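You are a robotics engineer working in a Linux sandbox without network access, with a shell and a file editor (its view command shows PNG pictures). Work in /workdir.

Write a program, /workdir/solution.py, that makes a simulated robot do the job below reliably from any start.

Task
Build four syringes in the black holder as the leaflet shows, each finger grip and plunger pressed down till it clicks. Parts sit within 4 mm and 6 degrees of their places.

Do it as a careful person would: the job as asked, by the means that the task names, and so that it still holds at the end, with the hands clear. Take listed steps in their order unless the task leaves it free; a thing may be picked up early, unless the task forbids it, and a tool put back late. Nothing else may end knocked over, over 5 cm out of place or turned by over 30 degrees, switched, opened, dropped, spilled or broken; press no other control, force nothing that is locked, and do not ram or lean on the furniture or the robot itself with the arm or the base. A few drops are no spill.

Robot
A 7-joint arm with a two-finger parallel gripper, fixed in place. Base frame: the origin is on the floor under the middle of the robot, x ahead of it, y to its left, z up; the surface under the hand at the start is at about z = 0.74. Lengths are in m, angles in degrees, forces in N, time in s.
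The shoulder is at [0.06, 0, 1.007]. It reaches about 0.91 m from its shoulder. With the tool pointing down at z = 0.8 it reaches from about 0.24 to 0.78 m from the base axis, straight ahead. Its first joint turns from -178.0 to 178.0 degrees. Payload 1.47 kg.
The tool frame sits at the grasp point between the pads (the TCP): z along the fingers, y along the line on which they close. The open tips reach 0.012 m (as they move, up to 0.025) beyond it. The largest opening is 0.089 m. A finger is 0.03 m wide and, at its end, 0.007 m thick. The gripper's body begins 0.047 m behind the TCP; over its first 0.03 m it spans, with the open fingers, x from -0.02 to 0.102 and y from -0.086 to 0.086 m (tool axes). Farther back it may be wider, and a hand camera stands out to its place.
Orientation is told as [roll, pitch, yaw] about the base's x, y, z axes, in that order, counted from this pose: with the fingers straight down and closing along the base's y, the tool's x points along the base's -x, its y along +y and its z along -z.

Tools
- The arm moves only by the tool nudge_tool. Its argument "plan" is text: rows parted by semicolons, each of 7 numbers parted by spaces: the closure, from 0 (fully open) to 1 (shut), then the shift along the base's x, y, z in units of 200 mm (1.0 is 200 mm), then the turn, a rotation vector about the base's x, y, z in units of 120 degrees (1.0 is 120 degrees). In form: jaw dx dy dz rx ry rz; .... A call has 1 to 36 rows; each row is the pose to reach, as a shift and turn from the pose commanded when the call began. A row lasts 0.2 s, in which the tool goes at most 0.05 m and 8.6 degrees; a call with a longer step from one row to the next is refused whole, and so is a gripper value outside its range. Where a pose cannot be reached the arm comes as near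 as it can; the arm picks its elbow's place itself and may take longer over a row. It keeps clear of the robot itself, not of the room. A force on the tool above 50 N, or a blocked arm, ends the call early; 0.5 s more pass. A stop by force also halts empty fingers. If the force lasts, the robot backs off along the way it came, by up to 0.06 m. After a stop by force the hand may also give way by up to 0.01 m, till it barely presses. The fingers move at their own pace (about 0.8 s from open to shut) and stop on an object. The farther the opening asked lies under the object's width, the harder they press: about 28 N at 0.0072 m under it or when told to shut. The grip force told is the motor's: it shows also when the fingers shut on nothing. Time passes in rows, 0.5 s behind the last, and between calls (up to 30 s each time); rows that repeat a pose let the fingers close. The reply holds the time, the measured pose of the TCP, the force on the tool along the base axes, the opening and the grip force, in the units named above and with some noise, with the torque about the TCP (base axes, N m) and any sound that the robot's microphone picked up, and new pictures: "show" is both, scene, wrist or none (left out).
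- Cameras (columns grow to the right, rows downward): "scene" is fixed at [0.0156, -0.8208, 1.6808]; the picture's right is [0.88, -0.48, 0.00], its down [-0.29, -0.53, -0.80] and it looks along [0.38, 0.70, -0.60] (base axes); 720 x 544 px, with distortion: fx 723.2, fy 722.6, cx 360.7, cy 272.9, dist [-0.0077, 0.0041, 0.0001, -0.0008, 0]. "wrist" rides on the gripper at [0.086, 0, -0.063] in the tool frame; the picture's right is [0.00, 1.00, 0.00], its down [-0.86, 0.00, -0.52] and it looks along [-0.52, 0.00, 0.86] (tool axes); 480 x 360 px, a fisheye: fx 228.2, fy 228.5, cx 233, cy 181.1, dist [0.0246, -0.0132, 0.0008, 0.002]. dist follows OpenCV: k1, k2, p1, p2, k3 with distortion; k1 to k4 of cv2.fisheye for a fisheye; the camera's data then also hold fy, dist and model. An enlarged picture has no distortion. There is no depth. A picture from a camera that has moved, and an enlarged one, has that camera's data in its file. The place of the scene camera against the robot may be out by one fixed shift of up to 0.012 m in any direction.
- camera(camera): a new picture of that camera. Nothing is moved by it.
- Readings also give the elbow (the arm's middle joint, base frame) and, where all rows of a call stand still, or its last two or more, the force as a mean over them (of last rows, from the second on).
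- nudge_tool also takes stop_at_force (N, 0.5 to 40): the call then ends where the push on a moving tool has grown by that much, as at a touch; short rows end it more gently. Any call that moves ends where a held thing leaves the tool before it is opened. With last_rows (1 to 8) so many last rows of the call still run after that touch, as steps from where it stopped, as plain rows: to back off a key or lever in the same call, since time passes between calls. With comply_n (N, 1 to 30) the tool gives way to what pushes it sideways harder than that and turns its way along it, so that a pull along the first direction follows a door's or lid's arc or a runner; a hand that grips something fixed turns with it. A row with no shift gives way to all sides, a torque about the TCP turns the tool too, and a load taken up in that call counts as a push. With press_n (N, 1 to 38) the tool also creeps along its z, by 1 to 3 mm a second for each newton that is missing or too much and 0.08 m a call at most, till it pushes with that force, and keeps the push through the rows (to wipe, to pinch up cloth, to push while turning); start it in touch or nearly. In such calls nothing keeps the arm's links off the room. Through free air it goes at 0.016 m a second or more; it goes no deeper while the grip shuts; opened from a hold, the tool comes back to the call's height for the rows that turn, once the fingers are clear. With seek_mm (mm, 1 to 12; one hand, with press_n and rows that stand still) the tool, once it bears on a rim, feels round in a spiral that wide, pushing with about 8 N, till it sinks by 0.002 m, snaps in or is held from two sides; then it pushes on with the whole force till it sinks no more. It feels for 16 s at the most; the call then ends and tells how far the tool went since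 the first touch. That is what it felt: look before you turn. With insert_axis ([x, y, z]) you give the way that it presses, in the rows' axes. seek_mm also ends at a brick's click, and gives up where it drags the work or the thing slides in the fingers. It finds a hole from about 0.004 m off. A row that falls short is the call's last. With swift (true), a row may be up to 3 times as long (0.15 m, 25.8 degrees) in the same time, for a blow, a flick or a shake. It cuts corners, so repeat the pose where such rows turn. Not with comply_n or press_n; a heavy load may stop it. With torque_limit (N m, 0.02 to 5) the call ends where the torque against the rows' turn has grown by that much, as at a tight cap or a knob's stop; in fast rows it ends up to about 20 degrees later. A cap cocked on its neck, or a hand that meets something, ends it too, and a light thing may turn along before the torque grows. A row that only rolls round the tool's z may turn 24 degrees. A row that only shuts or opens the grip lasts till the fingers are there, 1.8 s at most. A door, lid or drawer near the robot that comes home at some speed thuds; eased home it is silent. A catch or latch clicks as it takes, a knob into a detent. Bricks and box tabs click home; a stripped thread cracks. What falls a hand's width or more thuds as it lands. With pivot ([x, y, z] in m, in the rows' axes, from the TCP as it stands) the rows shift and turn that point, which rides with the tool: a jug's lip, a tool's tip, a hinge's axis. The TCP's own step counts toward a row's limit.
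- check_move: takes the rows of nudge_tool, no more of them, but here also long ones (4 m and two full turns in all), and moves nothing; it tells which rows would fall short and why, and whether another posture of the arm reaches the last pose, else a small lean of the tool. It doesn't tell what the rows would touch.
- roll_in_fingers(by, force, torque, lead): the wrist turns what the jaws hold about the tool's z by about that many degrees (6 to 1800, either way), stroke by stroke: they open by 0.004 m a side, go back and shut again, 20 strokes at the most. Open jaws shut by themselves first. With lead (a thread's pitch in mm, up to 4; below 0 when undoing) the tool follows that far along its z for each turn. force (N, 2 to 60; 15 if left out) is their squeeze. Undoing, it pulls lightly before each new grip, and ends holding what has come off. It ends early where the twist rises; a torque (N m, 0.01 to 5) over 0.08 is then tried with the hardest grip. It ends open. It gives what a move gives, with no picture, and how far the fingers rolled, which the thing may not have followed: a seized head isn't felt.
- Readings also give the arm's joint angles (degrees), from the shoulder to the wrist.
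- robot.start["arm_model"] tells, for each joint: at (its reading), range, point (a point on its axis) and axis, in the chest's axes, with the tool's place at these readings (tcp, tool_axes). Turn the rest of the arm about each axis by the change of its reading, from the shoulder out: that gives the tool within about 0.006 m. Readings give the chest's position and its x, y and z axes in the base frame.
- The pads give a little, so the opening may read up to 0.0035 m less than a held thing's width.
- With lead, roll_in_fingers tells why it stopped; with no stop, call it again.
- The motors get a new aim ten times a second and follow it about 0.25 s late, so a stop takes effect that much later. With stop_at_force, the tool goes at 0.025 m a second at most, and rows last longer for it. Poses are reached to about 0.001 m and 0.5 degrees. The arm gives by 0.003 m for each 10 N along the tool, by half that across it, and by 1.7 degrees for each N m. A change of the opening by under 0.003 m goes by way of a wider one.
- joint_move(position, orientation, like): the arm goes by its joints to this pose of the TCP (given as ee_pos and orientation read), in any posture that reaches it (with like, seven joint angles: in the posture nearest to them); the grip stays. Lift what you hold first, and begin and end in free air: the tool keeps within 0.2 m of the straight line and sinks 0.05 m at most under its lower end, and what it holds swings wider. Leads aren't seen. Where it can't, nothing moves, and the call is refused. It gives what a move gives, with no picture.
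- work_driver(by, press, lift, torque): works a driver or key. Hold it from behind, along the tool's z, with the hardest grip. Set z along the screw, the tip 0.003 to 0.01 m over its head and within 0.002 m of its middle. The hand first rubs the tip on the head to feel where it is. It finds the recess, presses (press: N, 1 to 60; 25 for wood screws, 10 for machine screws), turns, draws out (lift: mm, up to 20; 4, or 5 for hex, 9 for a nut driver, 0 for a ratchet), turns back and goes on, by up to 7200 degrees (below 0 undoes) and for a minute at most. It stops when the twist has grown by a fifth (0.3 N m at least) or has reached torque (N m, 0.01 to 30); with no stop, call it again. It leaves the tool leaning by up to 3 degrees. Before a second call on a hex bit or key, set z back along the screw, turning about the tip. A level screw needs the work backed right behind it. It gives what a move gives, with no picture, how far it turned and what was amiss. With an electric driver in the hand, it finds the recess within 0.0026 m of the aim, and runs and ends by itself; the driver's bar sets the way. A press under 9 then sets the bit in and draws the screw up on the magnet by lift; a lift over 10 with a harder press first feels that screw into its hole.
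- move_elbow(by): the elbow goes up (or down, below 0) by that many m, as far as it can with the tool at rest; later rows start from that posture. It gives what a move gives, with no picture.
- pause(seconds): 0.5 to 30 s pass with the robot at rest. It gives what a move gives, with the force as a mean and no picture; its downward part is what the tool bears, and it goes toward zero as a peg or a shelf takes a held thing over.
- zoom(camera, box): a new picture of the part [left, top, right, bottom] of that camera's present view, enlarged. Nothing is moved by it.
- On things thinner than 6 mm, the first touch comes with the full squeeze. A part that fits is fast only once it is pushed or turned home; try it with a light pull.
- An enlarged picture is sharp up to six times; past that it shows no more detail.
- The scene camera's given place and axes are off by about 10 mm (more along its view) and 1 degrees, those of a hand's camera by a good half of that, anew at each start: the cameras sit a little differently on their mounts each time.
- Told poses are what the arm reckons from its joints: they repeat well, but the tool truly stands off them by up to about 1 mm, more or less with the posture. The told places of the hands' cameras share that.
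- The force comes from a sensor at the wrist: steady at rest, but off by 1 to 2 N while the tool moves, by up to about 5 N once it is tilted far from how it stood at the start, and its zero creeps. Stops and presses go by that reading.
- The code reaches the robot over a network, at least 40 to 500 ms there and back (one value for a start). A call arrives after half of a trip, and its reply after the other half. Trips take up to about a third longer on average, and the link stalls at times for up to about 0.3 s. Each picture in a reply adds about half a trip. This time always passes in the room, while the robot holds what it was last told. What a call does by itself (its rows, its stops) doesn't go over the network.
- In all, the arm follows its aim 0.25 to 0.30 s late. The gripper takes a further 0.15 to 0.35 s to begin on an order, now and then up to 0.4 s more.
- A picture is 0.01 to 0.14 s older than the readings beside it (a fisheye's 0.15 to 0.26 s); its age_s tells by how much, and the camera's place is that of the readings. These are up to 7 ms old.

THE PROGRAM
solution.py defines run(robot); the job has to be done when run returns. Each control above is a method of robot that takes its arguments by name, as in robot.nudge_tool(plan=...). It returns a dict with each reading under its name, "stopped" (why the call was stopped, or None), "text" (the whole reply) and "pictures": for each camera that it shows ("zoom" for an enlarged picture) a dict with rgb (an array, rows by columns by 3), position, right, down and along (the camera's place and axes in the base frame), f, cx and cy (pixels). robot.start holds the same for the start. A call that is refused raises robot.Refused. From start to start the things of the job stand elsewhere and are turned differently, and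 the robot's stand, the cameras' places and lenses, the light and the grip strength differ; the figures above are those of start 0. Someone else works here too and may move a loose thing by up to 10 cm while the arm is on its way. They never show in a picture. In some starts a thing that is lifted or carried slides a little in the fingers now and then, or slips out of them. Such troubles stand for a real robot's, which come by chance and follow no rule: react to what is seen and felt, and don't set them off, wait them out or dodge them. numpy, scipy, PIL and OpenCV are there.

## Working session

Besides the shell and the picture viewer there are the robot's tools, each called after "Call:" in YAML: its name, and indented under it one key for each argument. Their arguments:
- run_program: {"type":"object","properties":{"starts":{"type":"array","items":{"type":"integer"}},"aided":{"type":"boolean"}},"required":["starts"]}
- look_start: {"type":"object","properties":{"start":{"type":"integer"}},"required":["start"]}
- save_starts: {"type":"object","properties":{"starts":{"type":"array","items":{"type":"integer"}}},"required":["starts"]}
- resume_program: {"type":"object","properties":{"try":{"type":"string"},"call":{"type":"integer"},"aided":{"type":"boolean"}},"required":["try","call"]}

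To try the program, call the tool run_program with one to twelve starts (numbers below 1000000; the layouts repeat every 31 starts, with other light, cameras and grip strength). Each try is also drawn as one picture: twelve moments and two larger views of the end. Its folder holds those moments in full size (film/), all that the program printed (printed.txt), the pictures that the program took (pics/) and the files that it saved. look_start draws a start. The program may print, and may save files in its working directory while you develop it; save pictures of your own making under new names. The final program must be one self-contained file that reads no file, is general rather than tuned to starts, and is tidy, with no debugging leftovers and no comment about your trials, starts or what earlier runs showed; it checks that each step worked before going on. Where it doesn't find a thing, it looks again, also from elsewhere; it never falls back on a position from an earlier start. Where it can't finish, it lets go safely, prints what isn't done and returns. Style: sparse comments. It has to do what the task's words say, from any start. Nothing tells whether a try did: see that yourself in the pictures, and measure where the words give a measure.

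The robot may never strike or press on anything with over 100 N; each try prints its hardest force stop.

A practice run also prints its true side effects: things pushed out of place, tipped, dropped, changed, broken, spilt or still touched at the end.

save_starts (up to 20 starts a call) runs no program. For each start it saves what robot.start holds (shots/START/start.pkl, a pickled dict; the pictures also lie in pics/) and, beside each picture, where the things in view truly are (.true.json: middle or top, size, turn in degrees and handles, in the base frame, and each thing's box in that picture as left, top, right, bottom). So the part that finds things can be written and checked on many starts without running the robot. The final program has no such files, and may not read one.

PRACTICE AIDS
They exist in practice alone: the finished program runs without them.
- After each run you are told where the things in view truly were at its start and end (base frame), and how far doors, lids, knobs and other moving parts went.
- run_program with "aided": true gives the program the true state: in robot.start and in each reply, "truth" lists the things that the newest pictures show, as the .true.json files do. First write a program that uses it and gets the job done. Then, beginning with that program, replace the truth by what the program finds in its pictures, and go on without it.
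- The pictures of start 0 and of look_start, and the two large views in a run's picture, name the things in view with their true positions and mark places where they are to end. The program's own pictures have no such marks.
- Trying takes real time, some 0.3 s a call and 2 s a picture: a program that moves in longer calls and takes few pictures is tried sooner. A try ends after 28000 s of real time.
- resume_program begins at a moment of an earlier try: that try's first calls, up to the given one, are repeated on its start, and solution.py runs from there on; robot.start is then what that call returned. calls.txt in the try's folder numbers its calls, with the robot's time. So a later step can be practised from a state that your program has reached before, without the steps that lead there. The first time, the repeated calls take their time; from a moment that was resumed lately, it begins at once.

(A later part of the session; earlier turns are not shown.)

Call:
run_program:
  starts: [0,2,4,6,7,9,10,11,12,13]
  aided: true

```text
start 0: the program ran to its end; ended at 136 s after 88 calls; force stops 0; side effects: none; picture: runs/008_start0/film.png
truly, at the start (base frame, m): glass barrel middle [0.515, 0.351, 0.793], turned 159.0 degrees; glass barrel middle [0.588, 0.23, 0.793], turned -63.0 degrees; glass barrel middle [0.689, 0.377, 0.793], turned 24.0 degrees; glass barrel middle [0.454, 0.164, 0.752], turned 38.0 degrees; finger grip middle [0.446, 0.086, 0.745], turned 12.0 degrees; plunger middle [0.613, -0.199, 0.807], turned -58.0 degrees; finger grip middle [0.438, 0.42, 0.745], turned 143.0 degrees; plunger middle [0.64, -0.242, 0.807], turned -38.0 degrees; finger grip middle [0.32, 0.109, 0.745], turned -79.0 degrees; plunger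 middle [0.666, -0.284, 0.807], turned -18.0 degrees; finger grip middle [0.642, 0.142, 0.745], turned 28.0 degrees; plunger middle [0.692, -0.327, 0.807], turned 2.0 degrees; barrel stand middle [0.608, 0.358, 0.767], turned 0.0 degrees
truly, at the end (base frame, m): glass barrel middle [0.515, 0.351, 0.793], turned 159.0 degrees; glass barrel middle [0.588, 0.23, 0.793], turned -63.0 degrees; glass barrel middle [0.689, 0.377, 0.793], turned 24.0 degrees; glass barrel middle [0.454, 0.164, 0.752], turned 38.0 degrees; finger grip middle [0.446, 0.086, 0.745], turned 12.0 degrees; plunger middle [0.613, -0.199, 0.807], turned -58.0 degrees; finger grip middle [0.438, 0.42, 0.745], turned 143.0 degrees; plunger middle [0.64, -0.242, 0.807], turned -38.0 degrees; finger grip middle [0.32, 0.109, 0.745], turned -79.0 degrees; plunger middle [0.666, -0.284, 0.807], turned -18.0 degrees; finger grip middle [0.642, 0.142, 0.745], turned 28.0 degrees; plunger middle [0.692, -0.327, 0.807], turned 2.0 degrees; plunger stand middle [0.653, -0.263, 0.755], turned 32.0 degrees; plunger case middle [0.888, -0.307, 0.782], turned -89.0 degrees; blue plug middle [0.699, -0.549, 0.747], turned 0.0 degrees; red plug middle [0.733, -0.561, 0.747], turned 0.0 degrees
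holder [0.5447 0.041  0.74  ] -1.8081022064444698
holder [0.534  0.0574 0.74  ] 0.03895578400176856 0.30158730158730157
cal -135 [  31.    0.   -4.  122.   -0.   58. -129.] [-0.0004 -0.0001 -0.0001]
cal -90 [ 41.  14.  -1. 102. -20.  71. -64.] [-0.0003 -0.0001  0.0001]
cal -45 [ 26.   1. -11. 127.  17.  44. -63.] [-0.      0.0001  0.    ]
cal 0 [ 30.   4.  -8. 117.   1.  59.  -1.] [ 0.0001 -0.0001 -0.0003]
cal 45 [ 11.   8. -26.  99.   4.  73.  38.] [-0.0005  0.     -0.0001]
cal 90 [ 32.  10. -27. 115. -22.  64. 114.] [-0.0001  0.0001 -0.0003]
cal 135 [ 22.  -6. -36. 127.  -4.  58. 132.] [-0.0001 -0.      0.0002]
holder [0.5387 0.0593 0.7401] -0.04001324916326194 0.989247311827957 [ 5.99  2.1  -3.59 -1.8  -5.35 -4.75  1.19]
pull 0
station -0.15 0.16 [ 43.  -2.  -4. 104.  -0.  78. 154.]
pull 0
station -0.05 -0.1 [ 26.  -5. -20. 107.  -2.  77. 114.]
pull 0
station -0.1 0.42 [ 37.  27.  10.  67.  -5.  87. -84.]
pull 0
station -0.15 -0.02 [   8.  -24.  -12.  125.   -5.   79. -112.]
glass barrel [0.515, 0.351, 0.793] 2 [ 42.  24.   3.  92.  -2.  65. -77.]
glass barrel [0.588, 0.23, 0.793] 2 [ 34.  24.  -4.  91.   2.  65. -80.]
glass barrel [0.689, 0.377, 0.793] 2 [ 52.  23. -38.  98.  16.  64. 129.]
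glass barrel [0.454, 0.164, 0.752] 2 [ 71.  -4. -57. 129.  -4.  53.  79.]
finger grip [0.446, 0.086, 0.745] 2 [ 68. -17. -62. 135. -19.  55.  90.]
plunger [0.613, -0.199, 0.807] 2 [ 10.  35. -49.  85.  27.  72.  62.]
real 153 cpu 9 calls 89 pics 41

start 2: the program did not end by itself; ended at 61 s after 48 calls; force stops 0; side effects: none; picture: runs/008_start2/film.png
truly, at the start (base frame, m): glass barrel middle [0.495, 0.184, 0.793], turned 118.0 degrees; glass barrel middle [0.553, 0.356, 0.793], turned -177.0 degrees; glass barrel middle [0.475, 0.264, 0.793], turned -18.0 degrees; glass barrel middle [0.791, 0.34, 0.775], turned -95.0 degrees; finger grip middle [0.748, 0.157, 0.745], turned -90.0 degrees; plunger middle [0.582, -0.198, 0.807], turned -73.0 degrees; finger grip middle [0.479, 0.129, 0.745], turned 70.0 degrees; plunger middle [0.596, -0.246, 0.807], turned -53.0 degrees; finger grip middle [0.469, -0.087, 0.745], turned 169.0 degrees; plunger middle [0.61, -0.294, 0.807], turned -33.0 degrees; finger grip middle [0.735, 0.014, 0.745], turned -2.0 degrees; plunger middle [0.625, -0.342, 0.807], turned -13.0 degrees; plunger stand middle [0.603, -0.27, 0.755], turned 17.0 degrees
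truly, at the end (base frame, m): glass barrel middle [0.495, 0.184, 0.793], turned 118.0 degrees; glass barrel middle [0.553, 0.356, 0.793], turned -177.0 degrees; glass barrel middle [0.475, 0.264, 0.793], turned -18.0 degrees; glass barrel middle [0.791, 0.34, 0.775], turned -95.0 degrees; finger grip middle [0.748, 0.157, 0.745], turned -90.0 degrees; plunger middle [0.582, -0.198, 0.807], turned -73.0 degrees; finger grip middle [0.479, 0.129, 0.745], turned 70.0 degrees; plunger middle [0.596, -0.246, 0.807], turned -53.0 degrees; finger grip middle [0.469, -0.087, 0.745], turned 169.0 degrees; plunger middle [0.61, -0.294, 0.807], turned -33.0 degrees; finger grip middle [0.735, 0.014, 0.745], turned -2.0 degrees; plunger middle [0.625, -0.342, 0.807], turned -13.0 degrees; leaflet middle [0.924, 0.126, 0.873], turned -81.0 degrees; plunger stand middle [0.603, -0.27, 0.755], turned 17.0 degrees
holder [0.64   0.0725 0.74  ] 4.582040307498336
holder [0.6326 0.0635 0.74  ] 1.0870202907760893 0.2830188679245283
cal -135 [-20.  14.   9. 105.  -2.  62. 131.] [-0.0002 -0.0002 -0.0003]
cal -90 [-34.  28.  14.  83.  13.  74.  71.] [-0.0002  0.      0.0001]
cal -45 [-16.  14.  17. 111. -22.  48.  65.] [0.0003 0.0001 0.    ]
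cal 0 [-30.  18.  27. 101.  -9.  63.   7.] [-0.0003 -0.0001 -0.    ]
cal 45 [  2.  41.  38.  56. -24.  89. -31.] [-0.0001  0.0001 -0.0004]
cal 90 [-32.  45.  57.  83. -12.  70. -88.] [0.0001 0.0002 0.    ]
cal 135 [ -28.   33.   64.   98.  -31.   70. -109.] [ 0.0004  0.0003 -0.0004]
holder [0.6388 0.0578 0.7403] -0.049492518788318604 0.987987987987988 [-2.69  2.73  5.44 -3.81 -1.31 -4.83 -0.27]
pull 0
station -0.15 -0.02 [ -74.  -10.   64.  106.    9.   78. -123.]
pull 0.04
station -0.1 0.42 [ 15.  47.  54.  46. -37. 100. -79.]
pull 0
station -0.05 -0.1 [-14.  17.  22.  82.  -6.  82. 116.]

start 4: the program ran to its end; ended at 193 s after 94 calls; force stops 0; side effects: none; picture: runs/008_start4/film.png
truly, at the start (base frame, m): glass barrel middle [0.548, 0.542, 0.793], turned 70.0 degrees; glass barrel middle [0.653, 0.367, 0.793], turned 145.0 degrees; glass barrel middle [0.656, 0.613, 0.793], turned 88.0 degrees; glass barrel middle [0.626, 0.113, 0.793], turned -51.0 degrees; finger grip middle [0.423, 0.132, 0.745], turned -89.0 degrees; plunger middle [0.721, -0.084, 0.807], turned -92.0 degrees; finger grip middle [0.481, 0.412, 0.745], turned -32.0 degrees; plunger middle [0.72, -0.134, 0.807], turned -72.0 degrees; finger grip middle [0.362, -0.024, 0.745], turned 87.0 degrees; plunger middle [0.718, -0.184, 0.807], turned -52.0 degrees; finger grip middle [0.636, 0.247, 0.745], turned 68.0 degrees; plunger middle [0.716, -0.234, 0.807], turned -32.0 degrees; plunger stand middle [0.719, -0.159, 0.755], turned -2.0 degrees
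truly, at the end (base frame, m): glass barrel middle [0.548, 0.542, 0.793], turned 70.0 degrees; glass barrel middle [0.653, 0.367, 0.793], turned 145.0 degrees; glass barrel middle [0.656, 0.613, 0.793], turned 88.0 degrees; glass barrel middle [0.626, 0.113, 0.793], turned -51.0 degrees; finger grip middle [0.423, 0.132, 0.745], turned -89.0 degrees; plunger middle [0.721, -0.084, 0.807], turned -92.0 degrees; finger grip middle [0.481, 0.412, 0.745], turned -32.0 degrees; plunger middle [0.72, -0.134, 0.807], turned -72.0 degrees; finger grip middle [0.362, -0.024, 0.745], turned 87.0 degrees; plunger middle [0.718, -0.184, 0.807], turned -52.0 degrees; finger grip middle [0.636, 0.247, 0.745], turned 68.0 degrees; plunger middle [0.716, -0.234, 0.807], turned -32.0 degrees; plunger stand middle [0.719, -0.159, 0.755], turned -2.0 degrees; plunger case middle [0.888, -0.207, 0.782], turned -89.0 degrees; blue plug middle [0.699, -0.449, 0.747], turned 0.0 degrees; white plug middle [0.767, -0.449, 0.747], turned 0.0 degrees
holder [0.5394 0.1585 0.74  ] 1.8587808201390565
holder [0.5291 0.1491 0.74  ] 0.43151244741562783 0.2318840579710145
cal -135 [  16.    7.   22.  114.   -3.   59. -127.] [-0.0003  0.      0.0004]
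cal -90 [ 34.  22.  18.  93. -26.  76. -61.] [-0.      0.0001 -0.0001]
cal -45 [ 13.   7.  12. 120.  14.  44. -60.] [-0.0004  0.0002  0.0002]
cal 0 [ 22.  11.  10. 109.  -2.  60.   1.] [ 0.0007 -0.0003 -0.0001]
cal 45 [  6.   6.  -8. 101.   1.  72.  40.] [-0.     -0.0003  0.0001]
cal 90 [ 20.   7.  -3. 117. -27.  65. 118.] [ 0.0002  0.0002 -0.0002]
cal 135 [  9.  -6. -12. 129.  -2.  58. 130.] [0.0001 0.0006 0.0001]
holder [0.5374 0.1575 0.7402] -0.1399654944550295 0.9833333333333333 [  4.91   2.78  -8.72 -10.02  -0.22   2.65   1.29]
pull 0
station -0.15 0.16 [ 36.  12.  14.  88.  -3.  81. 165.]
pull 0
station -0.05 -0.1 [ 17.  -1.   0. 103.  -0.  78. 125.]
pull 0.04
station -0.1 0.42 [ 34.  39.  31.  50. -19.  94. -72.]
pull 0
station -0.15 -0.02 [  -6.  -24.   12.  125.    5.   78. -106.]
glass barrel [0.548, 0.542, 0.793] 2 [ 55.  46. -18.  59.  13.  78. 141.]
glass barrel [0.653, 0.367, 0.793] 2 [  20.   37.   23.   74.  -14.   72. -139.]
glass barrel [0.656, 0.613, 0.793] 2 [ 49.  50. -24.  52.  18.  81. 134.]
glass barrel [0.626, 0.113, 0.793] 2 [ 36.  34.  -8.  76.   5.  70. -68.]
finger grip [0.423, 0.132, 0.745] 2 [ 29.  -9.   1. 137.   0.  53. -75.]
plunger [0.721, -0.084, 0.807] 2 [-17.  54.  -4.  39.   4.  87.  73.]
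real 195 cpu 9 calls 95 pics 41

start 6: the program ran to its end; ended at 178 s after 93 calls; force stops 0; side effects: none; picture: runs/008_start6/film.png
truly, at the start (base frame, m): glass barrel middle [0.579, 0.521, 0.793], turned 91.0 degrees; glass barrel middle [0.454, 0.212, 0.793], turned 85.0 degrees; glass barrel middle [0.633, 0.524, 0.793], turned 6.0 degrees; glass barrel middle [0.561, 0.13, 0.759], turned 109.0 degrees; finger grip middle [0.433, 0.243, 0.745], turned 108.0 degrees; plunger middle [0.65, -0.199, 0.807], turned -62.0 degrees; finger grip middle [0.629, 0.115, 0.745], turned 73.0 degrees; plunger middle [0.673, -0.244, 0.807], turned -42.0 degrees; finger grip middle [0.371, -0.085, 0.745], turned -34.0 degrees; plunger middle [0.697, -0.288, 0.807], turned -22.0 degrees; finger grip middle [0.635, -0.003, 0.745], turned -71.0 degrees; plunger middle [0.721, -0.332, 0.807], turned -2.0 degrees; barrel stand middle [0.608, 0.358, 0.767], turned 0.0 degrees
truly, at the end (base frame, m): glass barrel middle [0.579, 0.521, 0.793], turned 91.0 degrees; glass barrel middle [0.454, 0.212, 0.793], turned 85.0 degrees; glass barrel middle [0.633, 0.524, 0.793], turned 6.0 degrees; glass barrel middle [0.561, 0.13, 0.759], turned 109.0 degrees; finger grip middle [0.433, 0.243, 0.745], turned 108.0 degrees; plunger middle [0.65, -0.199, 0.807], turned -62.0 degrees; finger grip middle [0.629, 0.115, 0.745], turned 73.0 degrees; plunger middle [0.673, -0.244, 0.807], turned -42.0 degrees; finger grip middle [0.371, -0.085, 0.745], turned -34.0 degrees; plunger middle [0.697, -0.288, 0.807], turned -22.0 degrees; finger grip middle [0.635, -0.003, 0.745], turned -71.0 degrees; plunger middle [0.721, -0.332, 0.807], turned -2.0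 degrees; plunger stand middle [0.685, -0.266, 0.755], turned 28.0 degrees; plunger case middle [0.888, -0.307, 0.782], turned -89.0 degrees; blue plug middle [0.699, -0.549, 0.747], turned 0.0 degrees; red plug middle [0.733, -0.561, 0.747], turned 0.0 degrees
holder [0.5219 0.0764 0.74  ] -2.914361900501331
holder [0.5349 0.0684 0.74  ] -1.8207746058454717 0.19047619047619047
cal -135 [  36.    2.   -8.  120.    0.   58. -129.] [ 0.     -0.      0.0005]
cal -90 [ 46.  16.  -6. 100. -18.  71. -65.] [-0.0004 -0.0004 -0.    ]
cal -45 [ 31.   3. -15. 125.  18.  44. -63.] [-0.0001 -0.0002  0.0005]
cal 0 [ 35.   6. -14. 115.   2.  59.  -1.] [-0.0006 -0.0003  0.    ]
cal 45 [ 23.   9. -37. 100.   5.  73.  37.] [-0.0002  0.     -0.0001]
cal 90 [ 39.   9. -33. 116. -22.  64. 114.] [ 0.0002 -0.0001  0.    ]
cal 135 [ 29.  -8. -41. 128.  -6.  57. 133.] [ 0.0004 -0.0004  0.0001]
holder [0.5388 0.0573 0.7397] -0.0660134373426725 0.981974921630094 [-7.99  1.92 -6.11  3.56  6.68 -5.23  0.44]
pull 0
station -0.15 0.16 [ 49.  -2. -10. 104.  -0.  77. 154.]
pull 0
station -0.05 -0.1 [ 39.  -6. -32. 108.  -3.  77. 115.]
pull 0
station -0.1 0.42 [ 45.  26.  -2.  68.   1.  86. -87.]
pull 0
station -0.15 -0.02 [  21.  -25.  -22.  125.  -10.   79. -108.]
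glass barrel [0.579, 0.521, 0.793] 2 [ 65.  55. -49.  54.  38.  85. 132.]
glass barrel [0.454, 0.212, 0.793] 2 [ 20.   0.  -1. 123.   0.  57.  76.]
glass barrel [0.633, 0.524, 0.793] 2 [  23.   51.   48.   61.  -36.   82. -128.]
glass barrel [0.561, 0.13, 0.759] 2 [-20.  20.  47. 108. -16.  59. -66.]
finger grip [0.433, 0.243, 0.745] 2 [-35.   6.  78. 125.  -8.  54. -70.]
plunger [0.65, -0.199, 0.807] 2 [-37.  35.  18.  74. -10.  73.  84.]
real 189 cpu 9 calls 94 pics 41

start 7: the program ran to its end; ended at 146 s after 87 calls; force stops 0; side effects: none; picture: runs/008_start7/film.png
truly, at the start (base frame, m): glass barrel middle [0.481, 0.448, 0.793], turned 95.0 degrees; glass barrel middle [0.7, 0.562, 0.793], turned -178.0 degrees; glass barrel middle [0.437, 0.311, 0.793], turned 37.0 degrees; glass barrel middle [0.688, 0.513, 0.793], turned -110.0 degrees; finger grip middle [0.376, 0.277, 0.745], turned 105.0 degrees; plunger middle [0.612, -0.085, 0.807], turned -82.0 degrees; finger grip middle [0.414, -0.047, 0.745], turned 104.0 degrees; plunger middle [0.619, -0.134, 0.807], turned -62.0 degrees; finger grip middle [0.511, -0.119, 0.745], turned -103.0 degrees; plunger middle [0.626, -0.184, 0.807], turned -42.0 degrees; finger grip middle [0.408, 0.136, 0.745], turned -146.0 degrees; plunger middle [0.633, -0.233, 0.807], turned -22.0 degrees; plunger stand middle [0.622, -0.159, 0.755], turned 8.0 degrees
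truly, at the end (base frame, m): glass barrel middle [0.481, 0.448, 0.793], turned 95.0 degrees; glass barrel middle [0.7, 0.562, 0.793], turned -178.0 degrees; glass barrel middle [0.437, 0.311, 0.793], turned 37.0 degrees; glass barrel middle [0.688, 0.513, 0.793], turned -110.0 degrees; finger grip middle [0.376, 0.277, 0.745], turned 105.0 degrees; plunger middle [0.612, -0.085, 0.807], turned -82.0 degrees; finger grip middle [0.414, -0.047, 0.745], turned 104.0 degrees; plunger middle [0.619, -0.134, 0.807], turned -62.0 degrees; finger grip middle [0.511, -0.119, 0.745], turned -103.0 degrees; plunger middle [0.626, -0.184, 0.807], turned -42.0 degrees; finger grip middle [0.408, 0.136, 0.745], turned -146.0 degrees; plunger middle [0.633, -0.233, 0.807], turned -22.0 degrees; plunger stand middle [0.622, -0.159, 0.755], turned 8.0 degrees; plunger case middle [0.888, -0.207, 0.782], turned -89.0 degrees; blue plug middle [0.699, -0.449, 0.747], turned 0.0 degrees; white plug middle [0.767, -0.449, 0.747], turned 0.0 degrees
holder [0.5569 0.1666 0.74  ] 2.0040773864892145
holder [0.5446 0.1519 0.74  ] 0.25234078571095137 0.5797101449275363
cal -135 [  18.   10.   19.  110.   -4.   60. -127.] [-0.0007  0.0001  0.0001]
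cal -90 [ 36.  24.  14.  89. -25.  76. -63.] [ 0.0002 -0.0002 -0.0001]
cal -45 [ 15.  10.  10. 116.  14.  45. -60.] [ 0.0002 -0.      0.0002]
cal 0 [ 25.  13.   5. 106.  -1.  61.   1.] [-0.0003 -0.     -0.0004]
cal 45 [ 10.  10. -12.  97.   2.  74.  40.] [-0.0005 -0.0006  0.0001]
cal 90 [ 26.  10.  -9. 113. -25.  65. 116.] [-0.0001 -0.0001  0.0001]
cal 135 [ 15.  -4. -18. 126.  -2.  57. 130.] [0.0004 0.0003 0.0001]
holder [0.5369 0.1584 0.7404] -0.04036970745145972 0.9970260223048327 [ 7.78 -7.63 -1.79  0.23 -3.55  5.05  2.17]
pull 0
station -0.15 0.16 [ 41.  12.   8.  88.  -2.  81. 164.]
pull 0
station -0.05 -0.1 [ 22.  -1.  -5. 103.   0.  78. 125.]
pull 0.04
station -0.1 0.42 [ 38.  38.  23.  51. -14.  94. -74.]
pull 0
station -0.15 -0.02 [   3.  -23.    5.  125.    2.   78. -102.]
glass barrel [0.481, 0.448, 0.793] 2 [ 42.  33.  15.  78.  -9.  69. -74.]
glass barrel [0.7, 0.562, 0.793] 1 [  38.   49.   24.   54.  -18.   80. -134.]
glass barrel [0.437, 0.311, 0.793] 2 [ 22.   8.  27. 114.  -4.  58. -74.]
glass barrel [0.688, 0.513, 0.793] 2 [ 43.  37. -20.  74.  12.  72. 134.]
finger grip [0.376, 0.277, 0.745] 2 [ 60.  -4. -28. 130.  -2.  53.  77.]
plunger [0.612, -0.085, 0.807] 2 [ 17.  25. -40.  94.  17.  67.  67.]
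real 160 cpu 8 calls 88 pics 40

start 9: the program ran to its end; ended at 167 s after 90 calls; force stops 0; side effects: none; picture: runs/008_start9/film.png
truly, at the start (base frame, m): glass barrel middle [0.66, 0.13, 0.793], turned 101.0 degrees; glass barrel middle [0.475, 0.361, 0.793], turned -21.0 degrees; glass barrel middle [0.532, 0.34, 0.793], turned -21.0 degrees; glass barrel middle [0.541, 0.06, 0.759], turned 108.0 degrees; finger grip middle [0.417, 0.212, 0.745], turned -178.0 degrees; plunger middle [0.632, -0.209, 0.807], turned -78.0 degrees; finger grip middle [0.656, 0.172, 0.745], turned 159.0 degrees; plunger middle [0.642, -0.258, 0.807], turned -58.0 degrees; finger grip middle [0.376, 0.129, 0.745], turned 172.0 degrees; plunger middle [0.652, -0.307, 0.807], turned -38.0 degrees; finger grip middle [0.363, -0.168, 0.745], turned -13.0 degrees; plunger middle [0.663, -0.356, 0.807], turned -18.0 degrees
truly, at the end (base frame, m): glass barrel middle [0.66, 0.13, 0.793], turned 101.0 degrees; glass barrel middle [0.475, 0.361, 0.793], turned -21.0 degrees; glass barrel middle [0.532, 0.34, 0.793], turned -21.0 degrees; glass barrel middle [0.541, 0.06, 0.759], turned 108.0 degrees; finger grip middle [0.417, 0.212, 0.745], turned -178.0 degrees; plunger middle [0.632, -0.209, 0.807], turned -78.0 degrees; finger grip middle [0.656, 0.172, 0.745], turned 159.0 degrees; plunger middle [0.642, -0.258, 0.807], turned -58.0 degrees; finger grip middle [0.376, 0.129, 0.745], turned 172.0 degrees; plunger middle [0.652, -0.307, 0.807], turned -38.0 degrees; finger grip middle [0.363, -0.168, 0.745], turned -13.0 degrees; plunger middle [0.663, -0.356, 0.807], turned -18.0 degrees; plunger stand middle [0.647, -0.283, 0.755],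 turned 12.0 degrees; plunger case middle [0.888, -0.307, 0.782], turned -89.0 degrees; blue plug middle [0.699, -0.549, 0.747], turned 0.0 degrees; red plug middle [0.733, -0.561, 0.747], turned 0.0 degrees
holder [0.5419 0.0661 0.74  ] -3.4609503257277874
holder [0.5361 0.0516 0.74  ] -1.6117994981021173 0.35294117647058826
cal -135 [  20.    1.    6.  121.   -0.   58. -129.] [-0.0002  0.0004 -0.    ]
cal -90 [ 32.  15.   8. 101. -22.  72. -62.] [ 0.0002 -0.     -0.    ]
cal -45 [ 16.   2.  -2. 127.  17.  43. -62.] [ 0.0004 -0.0001  0.0003]
cal 0 [ 20.   4.   0. 117.   0.  58.   0.] [ 0.0001 -0.0006 -0.    ]
cal 45 [  3.   8. -18.  99.   3.  73.  39.] [ 0.0003 -0.      0.0002]
cal 90 [ 18.   9. -14. 115. -25.  65. 116.] [0.     0.0004 0.0002]
cal 135 [  8.  -6. -23. 128.  -2.  57. 130.] [ 0.0001  0.0004 -0.0001]
holder [0.5372 0.0582 0.7403] 0.05117537171116031 0.9906137184115523 [-0.11  2.39 11.49 -1.55  7.33  3.68  2.95]
pull 0
station -0.15 0.16 [ 32.  -2.   7. 105.   0.  77. 154.]
pull 0
station -0.05 -0.1 [ 15.  -5.  -9. 107.  -1.  77. 114.]
pull 0
station -0.1 0.42 [ 34.  26.  14.  68.  -6.  86. -83.]
pull 0
station -0.15 -0.02 [   3.  -24.   -8.  125.   -3.   78. -114.]
glass barrel [0.66, 0.13, 0.793] 2 [ 31.  20. -26. 100.  10.  62. 140.]
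glass barrel [0.475, 0.361, 0.793] 2 [ 42.  19. -10.  98.   4.  63.  76.]
glass barrel [0.532, 0.34, 0.793] 2 [36. 26. -9. 89.  4. 66. 76.]
glass barrel [0.541, 0.06, 0.759] 2 [ 27.  10. -30. 116.   6.  56.  73.]
finger grip [0.417, 0.212, 0.745] 2 [ 43.  -4. -22. 131.  -2.  53.  77.]
plunger [0.632, -0.209, 0.807] 2 [ -4.  34. -32.  78.  18.  72.  68.]
real 173 cpu 8 calls 91 pics 41

start 10: the program ran to its end; ended at 171 s after 89 calls; force stops 0; side effects: none; picture: runs/008_start10/film.png
truly, at the start (base frame, m): glass barrel middle [0.77, 0.374, 0.793], turned 76.0 degrees; glass barrel middle [0.499, 0.168, 0.793], turned 42.0 degrees; glass barrel middle [0.709, 0.524, 0.793], turned -135.0 degrees; glass barrel middle [0.614, 0.321, 0.793], turned -59.0 degrees; finger grip middle [0.501, 0.249, 0.745], turned -123.0 degrees; plunger middle [0.681, -0.231, 0.807], turned -95.0 degrees; finger grip middle [0.516, -0.143, 0.745], turned 89.0 degrees; plunger middle [0.677, -0.281, 0.807], turned -75.0 degrees; finger grip middle [0.753, 0.08, 0.745], turned -108.0 degrees; plunger middle [0.673, -0.331, 0.807], turned -55.0 degrees; finger grip middle [0.714, -0.114, 0.745], turned 4.0 degrees; plunger middle [0.669, -0.38, 0.807], turned -35.0 degrees
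truly, at the end (base frame, m): glass barrel middle [0.77, 0.374, 0.793], turned 76.0 degrees; glass barrel middle [0.499, 0.168, 0.793], turned 42.0 degrees; glass barrel middle [0.709, 0.524, 0.793], turned -135.0 degrees; glass barrel middle [0.614, 0.321, 0.793], turned -59.0 degrees; finger grip middle [0.501, 0.249, 0.745], turned -123.0 degrees; plunger middle [0.681, -0.231, 0.807], turned -95.0 degrees; finger grip middle [0.516, -0.143, 0.745], turned 89.0 degrees; plunger middle [0.677, -0.281, 0.807], turned -75.0 degrees; finger grip middle [0.753, 0.08, 0.745], turned -108.0 degrees; plunger middle [0.673, -0.331, 0.807], turned -55.0 degrees; finger grip middle [0.714, -0.114, 0.745], turned 4.0 degrees; plunger middle [0.669, -0.38, 0.807], turned -35.0 degrees; plunger stand middle [0.675, -0.306, 0.755], turned -5.0 degrees; blue plug middle [0.799, -0.549, 0.747], turned 0.0 degrees; plunger case middle [0.988, -0.307, 0.782], turned -89.0 degrees; red plug middle [0.833, -0.561, 0.747], turned 0.0 degrees
holder [0.6135 0.0464 0.74  ] 2.206017095701497
holder [0.6348 0.0647 0.74  ] 0.9512531897856342 0.4716981132075472
cal -135 [-24.  14.  13. 105.  -4.  62. 132.] [-0.0002  0.0004  0.0001]
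cal -90 [-37.  29.  19.  82.  10.  75.  73.] [ 0.0003 -0.0001  0.0006]
cal -45 [-20.  15.  21. 111. -23.  48.  65.] [0.0007 0.     0.0004]
cal 0 [-33.  20.  31. 100. -11.  64.   7.] [-0.     -0.0001  0.0002]
cal 45 [  1.  43.  42.  54. -27.  90. -30.] [-0.0002  0.0002 -0.0002]
cal 90 [-34.  48.  62.  82. -17.  71. -86.] [ 0.0002 -0.0001  0.0001]
cal 135 [ -30.   37.   68.   96.  -36.   72. -107.] [-0.     -0.0002 -0.    ]
holder [0.6377 0.0565 0.7405] -0.03158074291890666 0.9800613496932515 [ -2.07   3.71  -0.24   9.64 -10.76   6.17  -2.47]
pull 0
station -0.15 -0.02 [-103.   18.  107.  106.  -17.   80. -102.]
pull 0.04
station -0.1 0.42 [ 14.  46.  55.  48. -37.  99. -78.]
pull 0
station -0.05 -0.1 [-14.  17.  22.  82.  -6.  82. 116.]
pull 0
station -0.15 0.16 [  6.  16.  32.  84.  -9.  82. 153.]
glass barrel [0.77, 0.374, 0.793] 2 [  13.   63.   60.   43.  -50.   92. -129.]
glass barrel [0.499, 0.168, 0.793] 2 [-45.  20.  80. 117. -23.  61. -60.]
glass barrel [0.709, 0.524, 0.793] 2 [ 20.  42.  16.  64. -11.  75. 146.]
glass barrel [0.614, 0.321, 0.793] 2 [  8.  41.  25.  68. -17.  75.  87.]
finger grip [0.501, 0.249, 0.745] 2 [  2.  13.  21. 111.  -6.  57.  81.]
plunger [0.681, -0.231, 0.807] 2 [-29.  45.   4.  55.  -3.  80.  80.]
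real 184 cpu 9 calls 90 pics 41

start 11: the program ran to its end; ended at 149 s after 90 calls; force stops 0; side effects: none; picture: runs/008_start11/film.png
truly, at the start (base frame, m): glass barrel middle [0.666, 0.464, 0.793], turned 38.0 degrees; glass barrel middle [0.51, 0.386, 0.793], turned 39.0 degrees; glass barrel middle [0.518, -0.024, 0.759], turned -47.0 degrees; glass barrel middle [0.427, -0.055, 0.793], turned 9.0 degrees; finger grip middle [0.265, -0.053, 0.745], turned -80.0 degrees; plunger middle [0.546, -0.261, 0.807], turned -70.0 degrees; finger grip middle [0.625, -0.091, 0.745], turned 118.0 degrees; plunger middle [0.563, -0.308, 0.807], turned -50.0 degrees; finger grip middle [0.411, 0.225, 0.745], turned -178.0 degrees; plunger middle [0.581, -0.355, 0.807], turned -30.0 degrees; finger grip middle [0.691, -0.224, 0.745], turned -113.0 degrees; plunger middle [0.598, -0.402, 0.807], turned -10.0 degrees; barrel stand middle [0.608, 0.308, 0.767], turned 0.0 degrees; leaflet middle [0.814, 0.056, 0.873], turned -91.0 degrees
truly, at the end (base frame, m): glass barrel middle [0.666, 0.464, 0.793], turned 38.0 degrees; glass barrel middle [0.51, 0.386, 0.793], turned 39.0 degrees; glass barrel middle [0.518, -0.024, 0.759], turned -47.0 degrees; glass barrel middle [0.427, -0.055, 0.793], turned 9.0 degrees; finger grip middle [0.265, -0.053, 0.745], turned -80.0 degrees; plunger middle [0.546, -0.261, 0.807], turned -70.0 degrees; finger grip middle [0.625, -0.091, 0.745], turned 118.0 degrees; plunger middle [0.563, -0.308, 0.807], turned -50.0 degrees; finger grip middle [0.411, 0.225, 0.745], turned -178.0 degrees; plunger middle [0.581, -0.355, 0.807], turned -30.0 degrees; finger grip middle [0.691, -0.224, 0.745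], turned -113.0 degrees; plunger middle [0.598, -0.402, 0.807], turned -10.0 degrees; plunger stand middle [0.572, -0.331, 0.755], turned 20.0 degrees; blue plug middle [0.699, -0.599, 0.747], turned 0.0 degrees; plunger case middle [0.888, -0.357, 0.782], turned -89.0 degrees; red plug middle [0.733, -0.611, 0.747], turned 0.0 degrees
holder [0.5521 0.0102 0.74  ] -3.250821064626525
holder [ 0.5474 -0.0009  0.74  ] -1.0886039905497267 0.4177215189873418
cal -135 [  15.    0.    5.  122.    0.   58. -129.] [0.     0.0002 0.0005]
cal -90 [ 26.  14.   8. 102. -22.  72. -62.] [-0.0001  0.0002  0.0003]
cal -45 [ 10.   1.  -2. 128.  17.  43. -63.] [ 0.0003 -0.0003 -0.0001]
cal 0 [ 14.   4.   0. 118.   0.  58.  -0.] [0.0003 0.0002 0.0001]
cal 45 [ -3.  13. -18.  93.   4.  74.  38.] [ 0.0002 -0.0001 -0.0001]
cal 90 [ 16.  13. -18. 110. -23.  64. 113.] [ 0.0001 -0.0006  0.0001]
cal 135 [  6.  -1. -26. 123.  -0.  58. 129.] [ 0.0002 -0.      0.0002]
holder [0.5379 0.0083 0.7407] -0.04067670287282397 0.9970501474926253 [ 1.55 -4.11  5.6   7.08  2.97  2.83  2.23]
pull 0
station -0.15 0.16 [ 29.  -8.   4. 111.   0.  77. 149.]
pull 0
station -0.05 -0.1 [ 13.  -5. -14. 108.  -1.  77. 108.]
pull 0
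station -0.1 0.42 [ 33.  18.   9.  79.  -3.  83. -88.]
pull 0
station -0.15 -0.02 [   5.  -23.  -16.  123.   -6.   78. -119.]
glass barrel [0.666, 0.464, 0.793] 2 [ 58.  46. -45.  68.  31.  78. 129.]
glass barrel [0.51, 0.386, 0.793] 2 [ 62.  32. -36.  85.  20.  69.  67.]
glass barrel [0.518, -0.024, 0.759] 2 [ 91. -23. -97. 121. -26.  59.  96.]
glass barrel [0.427, -0.055, 0.793] 2 [ 53. -35. -64. 136. -34.  66. 103.]
finger grip [0.265, -0.053, 0.745] 2 [ 23. -72. -47. 161. -44.  85. 109.]
plunger [0.546, -0.261, 0.807] 2 [  90.  -42. -106.   94.  -42.   76.  104.]
real 174 cpu 9 calls 91 pics 41

start 12: the program did not end by itself; ended at 76 s after 54 calls; force stops 0; side effects: none; picture: runs/008_start12/film.png
truly, at the start (base frame, m): glass barrel middle [0.553, 0.541, 0.793], turned -85.0 degrees; glass barrel middle [0.701, 0.334, 0.753], turned -108.0 degrees; glass barrel middle [0.627, 0.117, 0.793], turned -22.0 degrees; glass barrel middle [0.469, 0.142, 0.793], turned -137.0 degrees; finger grip middle [0.332, 0.256, 0.745], turned -152.0 degrees; plunger middle [0.5, -0.173, 0.807], turned -75.0 degrees; finger grip middle [0.465, 0.342, 0.745], turned -43.0 degrees; plunger middle [0.513, -0.221, 0.807], turned -55.0 degrees; finger grip middle [0.654, -0.237, 0.745], turned 155.0 degrees; plunger middle [0.526, -0.269, 0.807], turned -35.0 degrees; finger grip middle [0.649, 0.224, 0.745], turned 37.0 degrees; plunger middle [0.539, -0.317, 0.807], turned -15.0 degrees; plunger stand middle [0.519, -0.245, 0.755], turned 15.0 degrees
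truly, at the end (base frame, m): glass barrel middle [0.553, 0.541, 0.793], turned -85.0 degrees; glass barrel middle [0.701, 0.334, 0.753], turned -108.0 degrees; glass barrel middle [0.627, 0.117, 0.793], turned -22.0 degrees; glass barrel middle [0.469, 0.142, 0.793], turned -137.0 degrees; finger grip middle [0.332, 0.256, 0.745], turned -152.0 degrees; plunger middle [0.5, -0.173, 0.807], turned -75.0 degrees; finger grip middle [0.465, 0.342, 0.745], turned -43.0 degrees; plunger middle [0.513, -0.221, 0.807], turned -55.0 degrees; finger grip middle [0.654, -0.237, 0.745], turned 155.0 degrees; plunger middle [0.526, -0.269, 0.807], turned -35.0 degrees; finger grip middle [0.649, 0.224, 0.745], turned 37.0 degrees; plunger middle [0.539, -0.317, 0.807], turned -15.0 degrees; barrel stand middle [0.608, 0.39, 0.767], turned 8.0 degrees; barrel case middle [0.888, 0.593, 0.782], turned -91.0 degrees
holder [0.5431 0.1221 0.74  ] 4.8178011833791174
holder [0.5334 0.1074 0.74  ] 0.8515904545891082 0.6610169491525424
cal -135 [-27.  -6.  18. 128.   2.  58. 127.] [-0.0004 -0.      0.0001]
cal -90 [-33.   9.  11. 109.  18.  70.  63.] [-0.0002 -0.0005 -0.0004]
cal -45 [-20.  -5.  24. 134. -14.  42.  61.] [ 0.0001 -0.0004 -0.0003]
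cal 0 [-19.  -2.  17. 125.   1.  57.  -0.] [-0.0006 -0.0002 -0.0003]
cal 45 [  0.  21.  37.  86. -13.  77. -32.] [ 0.0002 -0.0006 -0.0002]
cal 90 [ -27.   23.   46.  105.   10.   63. -103.] [ 0.0004 -0.0004  0.0004]
cal 135 [ -21.    6.   54.  118.   -6.   59. -125.] [-0.0004 -0.0006 -0.0003]
holder [0.5379 0.1066 0.7412] -0.16432798888196046 0.9955089820359282 [ 2.11 -0.93  6.35 -0.88 -4.88  7.51 -1.22]
pull 0
station -0.15 -0.02 [ -38.  -29.   30.  125.   14.   81. -123.]
pull 0
station -0.1 0.42 [ 25.  44.  49.  48. -32.  98. -71.]
pull 0
station -0.05 -0.1 [ -8.  -4.  18. 106.   1.  77. 118.]
pull 0
station -0.15 0.16 [ 11.   5.  34.  97.  -3.  79. 161.]

start 13: the program did not end by itself; ended at 70 s after 48 calls; force stops 0; side effects: none; picture: runs/008_start13/film.png
truly, at the start (base frame, m): glass barrel middle [0.442, 0.389, 0.793], turned -174.0 degrees; glass barrel middle [0.439, 0.273, 0.793], turned 175.0 degrees; glass barrel middle [0.517, 0.224, 0.801], turned 118.0 degrees; glass barrel middle [0.593, 0.158, 0.753], turned 23.0 degrees; finger grip middle [0.406, 0.035, 0.745], turned -174.0 degrees; plunger middle [0.551, -0.152, 0.807], turned -87.0 degrees; finger grip middle [0.413, -0.039, 0.745], turned 161.0 degrees; plunger middle [0.554, -0.202, 0.807], turned -67.0 degrees; finger grip middle [0.423, 0.119, 0.745], turned 28.0 degrees; plunger middle [0.556, -0.252, 0.807], turned -47.0 degrees; finger grip middle [0.644, 0.061, 0.745], turned 69.0 degrees; plunger middle [0.559, -0.302, 0.807], turned -27.0 degrees; plunger stand middle [0.555, -0.227, 0.755], turned 3.0 degrees
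truly, at the end (base frame, m): glass barrel middle [0.442, 0.389, 0.793], turned -174.0 degrees; glass barrel middle [0.439, 0.273, 0.793], turned 175.0 degrees; glass barrel middle [0.517, 0.224, 0.801], turned 118.0 degrees; glass barrel middle [0.593, 0.158, 0.753], turned 23.0 degrees; finger grip middle [0.406, 0.035, 0.745], turned -174.0 degrees; plunger middle [0.551, -0.152, 0.807], turned -87.0 degrees; finger grip middle [0.413, -0.039, 0.745], turned 161.0 degrees; plunger middle [0.554, -0.202, 0.807], turned -67.0 degrees; finger grip middle [0.423, 0.119, 0.745], turned 28.0 degrees; plunger middle [0.556, -0.252, 0.807], turned -47.0 degrees; finger grip middle [0.644, 0.061, 0.745], turned 69.0 degrees; plunger middle [0.559, -0.302, 0.807], turned -27.0 degrees; leaflet middle [0.799, 0.214, 0.873], turned -86.0 degrees; plunger stand middle [0.555, -0.227, 0.755], turned 3.0 degrees; barrel stand middle [0.608, 0.408, 0.767], turned 0.0 degrees
holder [0.537  0.1254 0.74  ] 3.8992094292895314
holder [0.5329 0.1112 0.74  ] 1.567019200142915 0.42105263157894735
cal -135 [-35.  -6.  26. 128.   4.  57. 126.] [-0.0006  0.0004  0.0008]
cal -90 [-40.  10.  20. 110.  17.  69.  64.] [-0.      0.0002  0.0001]
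cal -45 [-28.  -6.  32. 134. -13.  42.  60.] [ 0.0001 -0.0003  0.    ]
cal 0 [-27.  -2.  24. 124.   1.  58.  -1.] [ 0.     -0.0001  0.0002]
cal 45 [ -4.  23.  44.  86. -16.  78. -30.] [-0.     -0.0002  0.    ]
cal 90 [-36.  28.  58. 105.   2.  63. -97.] [-0.0004  0.0005  0.0008]
cal 135 [ -34.   11.   70.  117.  -12.   60. -121.] [0.0001 0.0001 0.0001]
holder [0.5391 0.1081 0.7403] 0.032005550067288016 0.9257012888551933 [-5.47  2.38  3.57  1.47  5.97 -1.76  1.26]
pull 0
station -0.15 -0.02 [ -50.  -32.   39.  124.   20.   82. -128.]
pull 0
station -0.1 0.42 [ 24.  46.  54.  47. -36.  99. -69.]
pull 0
station -0.05 -0.1 [-17.  -4.  27. 106.   2.  77. 118.]
```

```bash
cd /workdir; for n in 2 12 13; do ls -la runs/008_start$n | head -12; tail -3 runs/008_start$n/printed.txt; tail -3 runs/008_start$n/calls.txt; done; free -m; cat /sys/fs/cgroup/memory.max /sys/fs/cgroup/memory.events /sys/fs/cgroup/memory.peak 2>/dev/null; df -h /workdir | tail -1; ls -la --time-style=full-iso runs/008_start*/printed.txt
```

```text
total 1184
drwxr-xr-x  4 agent agent    4096 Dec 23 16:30 .
drwxr-xr-x 21 agent agent    4096 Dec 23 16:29 ..
-rw-r--r--  1 agent agent     787 Jan  1  1970 calls.txt
drwxr-xr-x  2 agent agent    4096 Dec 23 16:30 film
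-rw-r--r--  1 agent agent 1146347 Jan  1  1970 film.png
drwxr-xr-x  2 agent agent    4096 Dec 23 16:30 pics
-rw-r--r--  1 agent agent     924 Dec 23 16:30 printed.txt
-rw-r--r--  1 agent agent   39161 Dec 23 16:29 solution.py
station -0.1 0.42 [ 15.  47.  54.  46. -37. 100. -79.]
pull 0
station -0.05 -0.1 [-14.  17.  22.  82.  -6.  82. 116.]
46 60.6 s zoom
47 60.7 s zoom
48 60.8 s zoom
total 1312
drwxr-xr-x  4 agent agent    4096 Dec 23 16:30 .
drwxr-xr-x 21 agent agent    4096 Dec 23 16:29 ..
-rw-r--r--  1 agent agent     893 Jan  1  1970 calls.txt
drwxr-xr-x  2 agent agent    4096 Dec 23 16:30 film
-rw-r--r--  1 agent agent 1274067 Jan  1  1970 film.png
drwxr-xr-x  2 agent agent    4096 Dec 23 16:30 pics
-rw-r--r--  1 agent agent     998 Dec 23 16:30 printed.txt
-rw-r--r--  1 agent agent   39161 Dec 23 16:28 solution.py
station -0.05 -0.1 [ -8.  -4.  18. 106.   1.  77. 118.]
pull 0
station -0.15 0.16 [ 11.   5.  34.  97.  -3.  79. 161.]
52 75.0 s nudge_tool
53 76.1 s pause
54 76.2 s zoom
total 1392
drwxr-xr-x  4 agent agent    4096 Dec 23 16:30 .
drwxr-xr-x 21 agent agent    4096 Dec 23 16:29 ..
-rw-r--r--  1 agent agent     789 Jan  1  1970 calls.txt
drwxr-xr-x  2 agent agent    4096 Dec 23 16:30 film
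-rw-r--r--  1 agent agent 1358215 Jan  1  1970 film.png
drwxr-xr-x  2 agent agent    4096 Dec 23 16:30 pics
-rw-r--r--  1 agent agent     925 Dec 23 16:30 printed.txt
-rw-r--r--  1 agent agent   39161 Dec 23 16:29 solution.py
station -0.1 0.42 [ 24.  46.  54.  47. -36.  99. -69.]
pull 0
station -0.05 -0.1 [-17.  -4.  27. 106.   2.  77. 118.]
46 69.5 s zoom
47 69.8 s zoom
48 70.1 s zoom
               total        used        free      shared  buff/cache   available
Mem:            3984         343        3245          13         618        3641
Swap:              0           0           0
/dev/vda        252G  2.6G   79G   4% /
-rw-r--r-- 1 agent agent 1463 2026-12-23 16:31:34.244046609 +0000 runs/008_start0/printed.txt
-rw-r--r-- 1 agent agent 1474 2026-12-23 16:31:45.328047077 +0000 runs/008_start10/printed.txt
-rw-r--r-- 1 agent agent 1469 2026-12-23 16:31:34.572046623 +0000 runs/008_start11/printed.txt
-rw-r--r-- 1 agent agent  998 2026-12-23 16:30:10.616043082 +0000 runs/008_start12/printed.txt
-rw-r--r-- 1 agent agent  925 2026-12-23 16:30:16.268043321 +0000 runs/008_start13/printed.txt
-rw-r--r-- 1 agent agent  924 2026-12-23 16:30:31.524043964 +0000 runs/008_start2/printed.txt
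-rw-r--r-- 1 agent agent 1476 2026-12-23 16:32:16.572048395 +0000 runs/008_start4/printed.txt
-rw-r--r-- 1 agent agent 1467 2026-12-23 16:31:48.692047219 +0000 runs/008_start6/printed.txt
-rw-r--r-- 1 agent agent 1468 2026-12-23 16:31:43.380046995 +0000 runs/008_start7/printed.txt
-rw-r--r-- 1 agent agent 1450 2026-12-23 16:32:15.500048350 +0000 runs/008_start9/printed.txt
```

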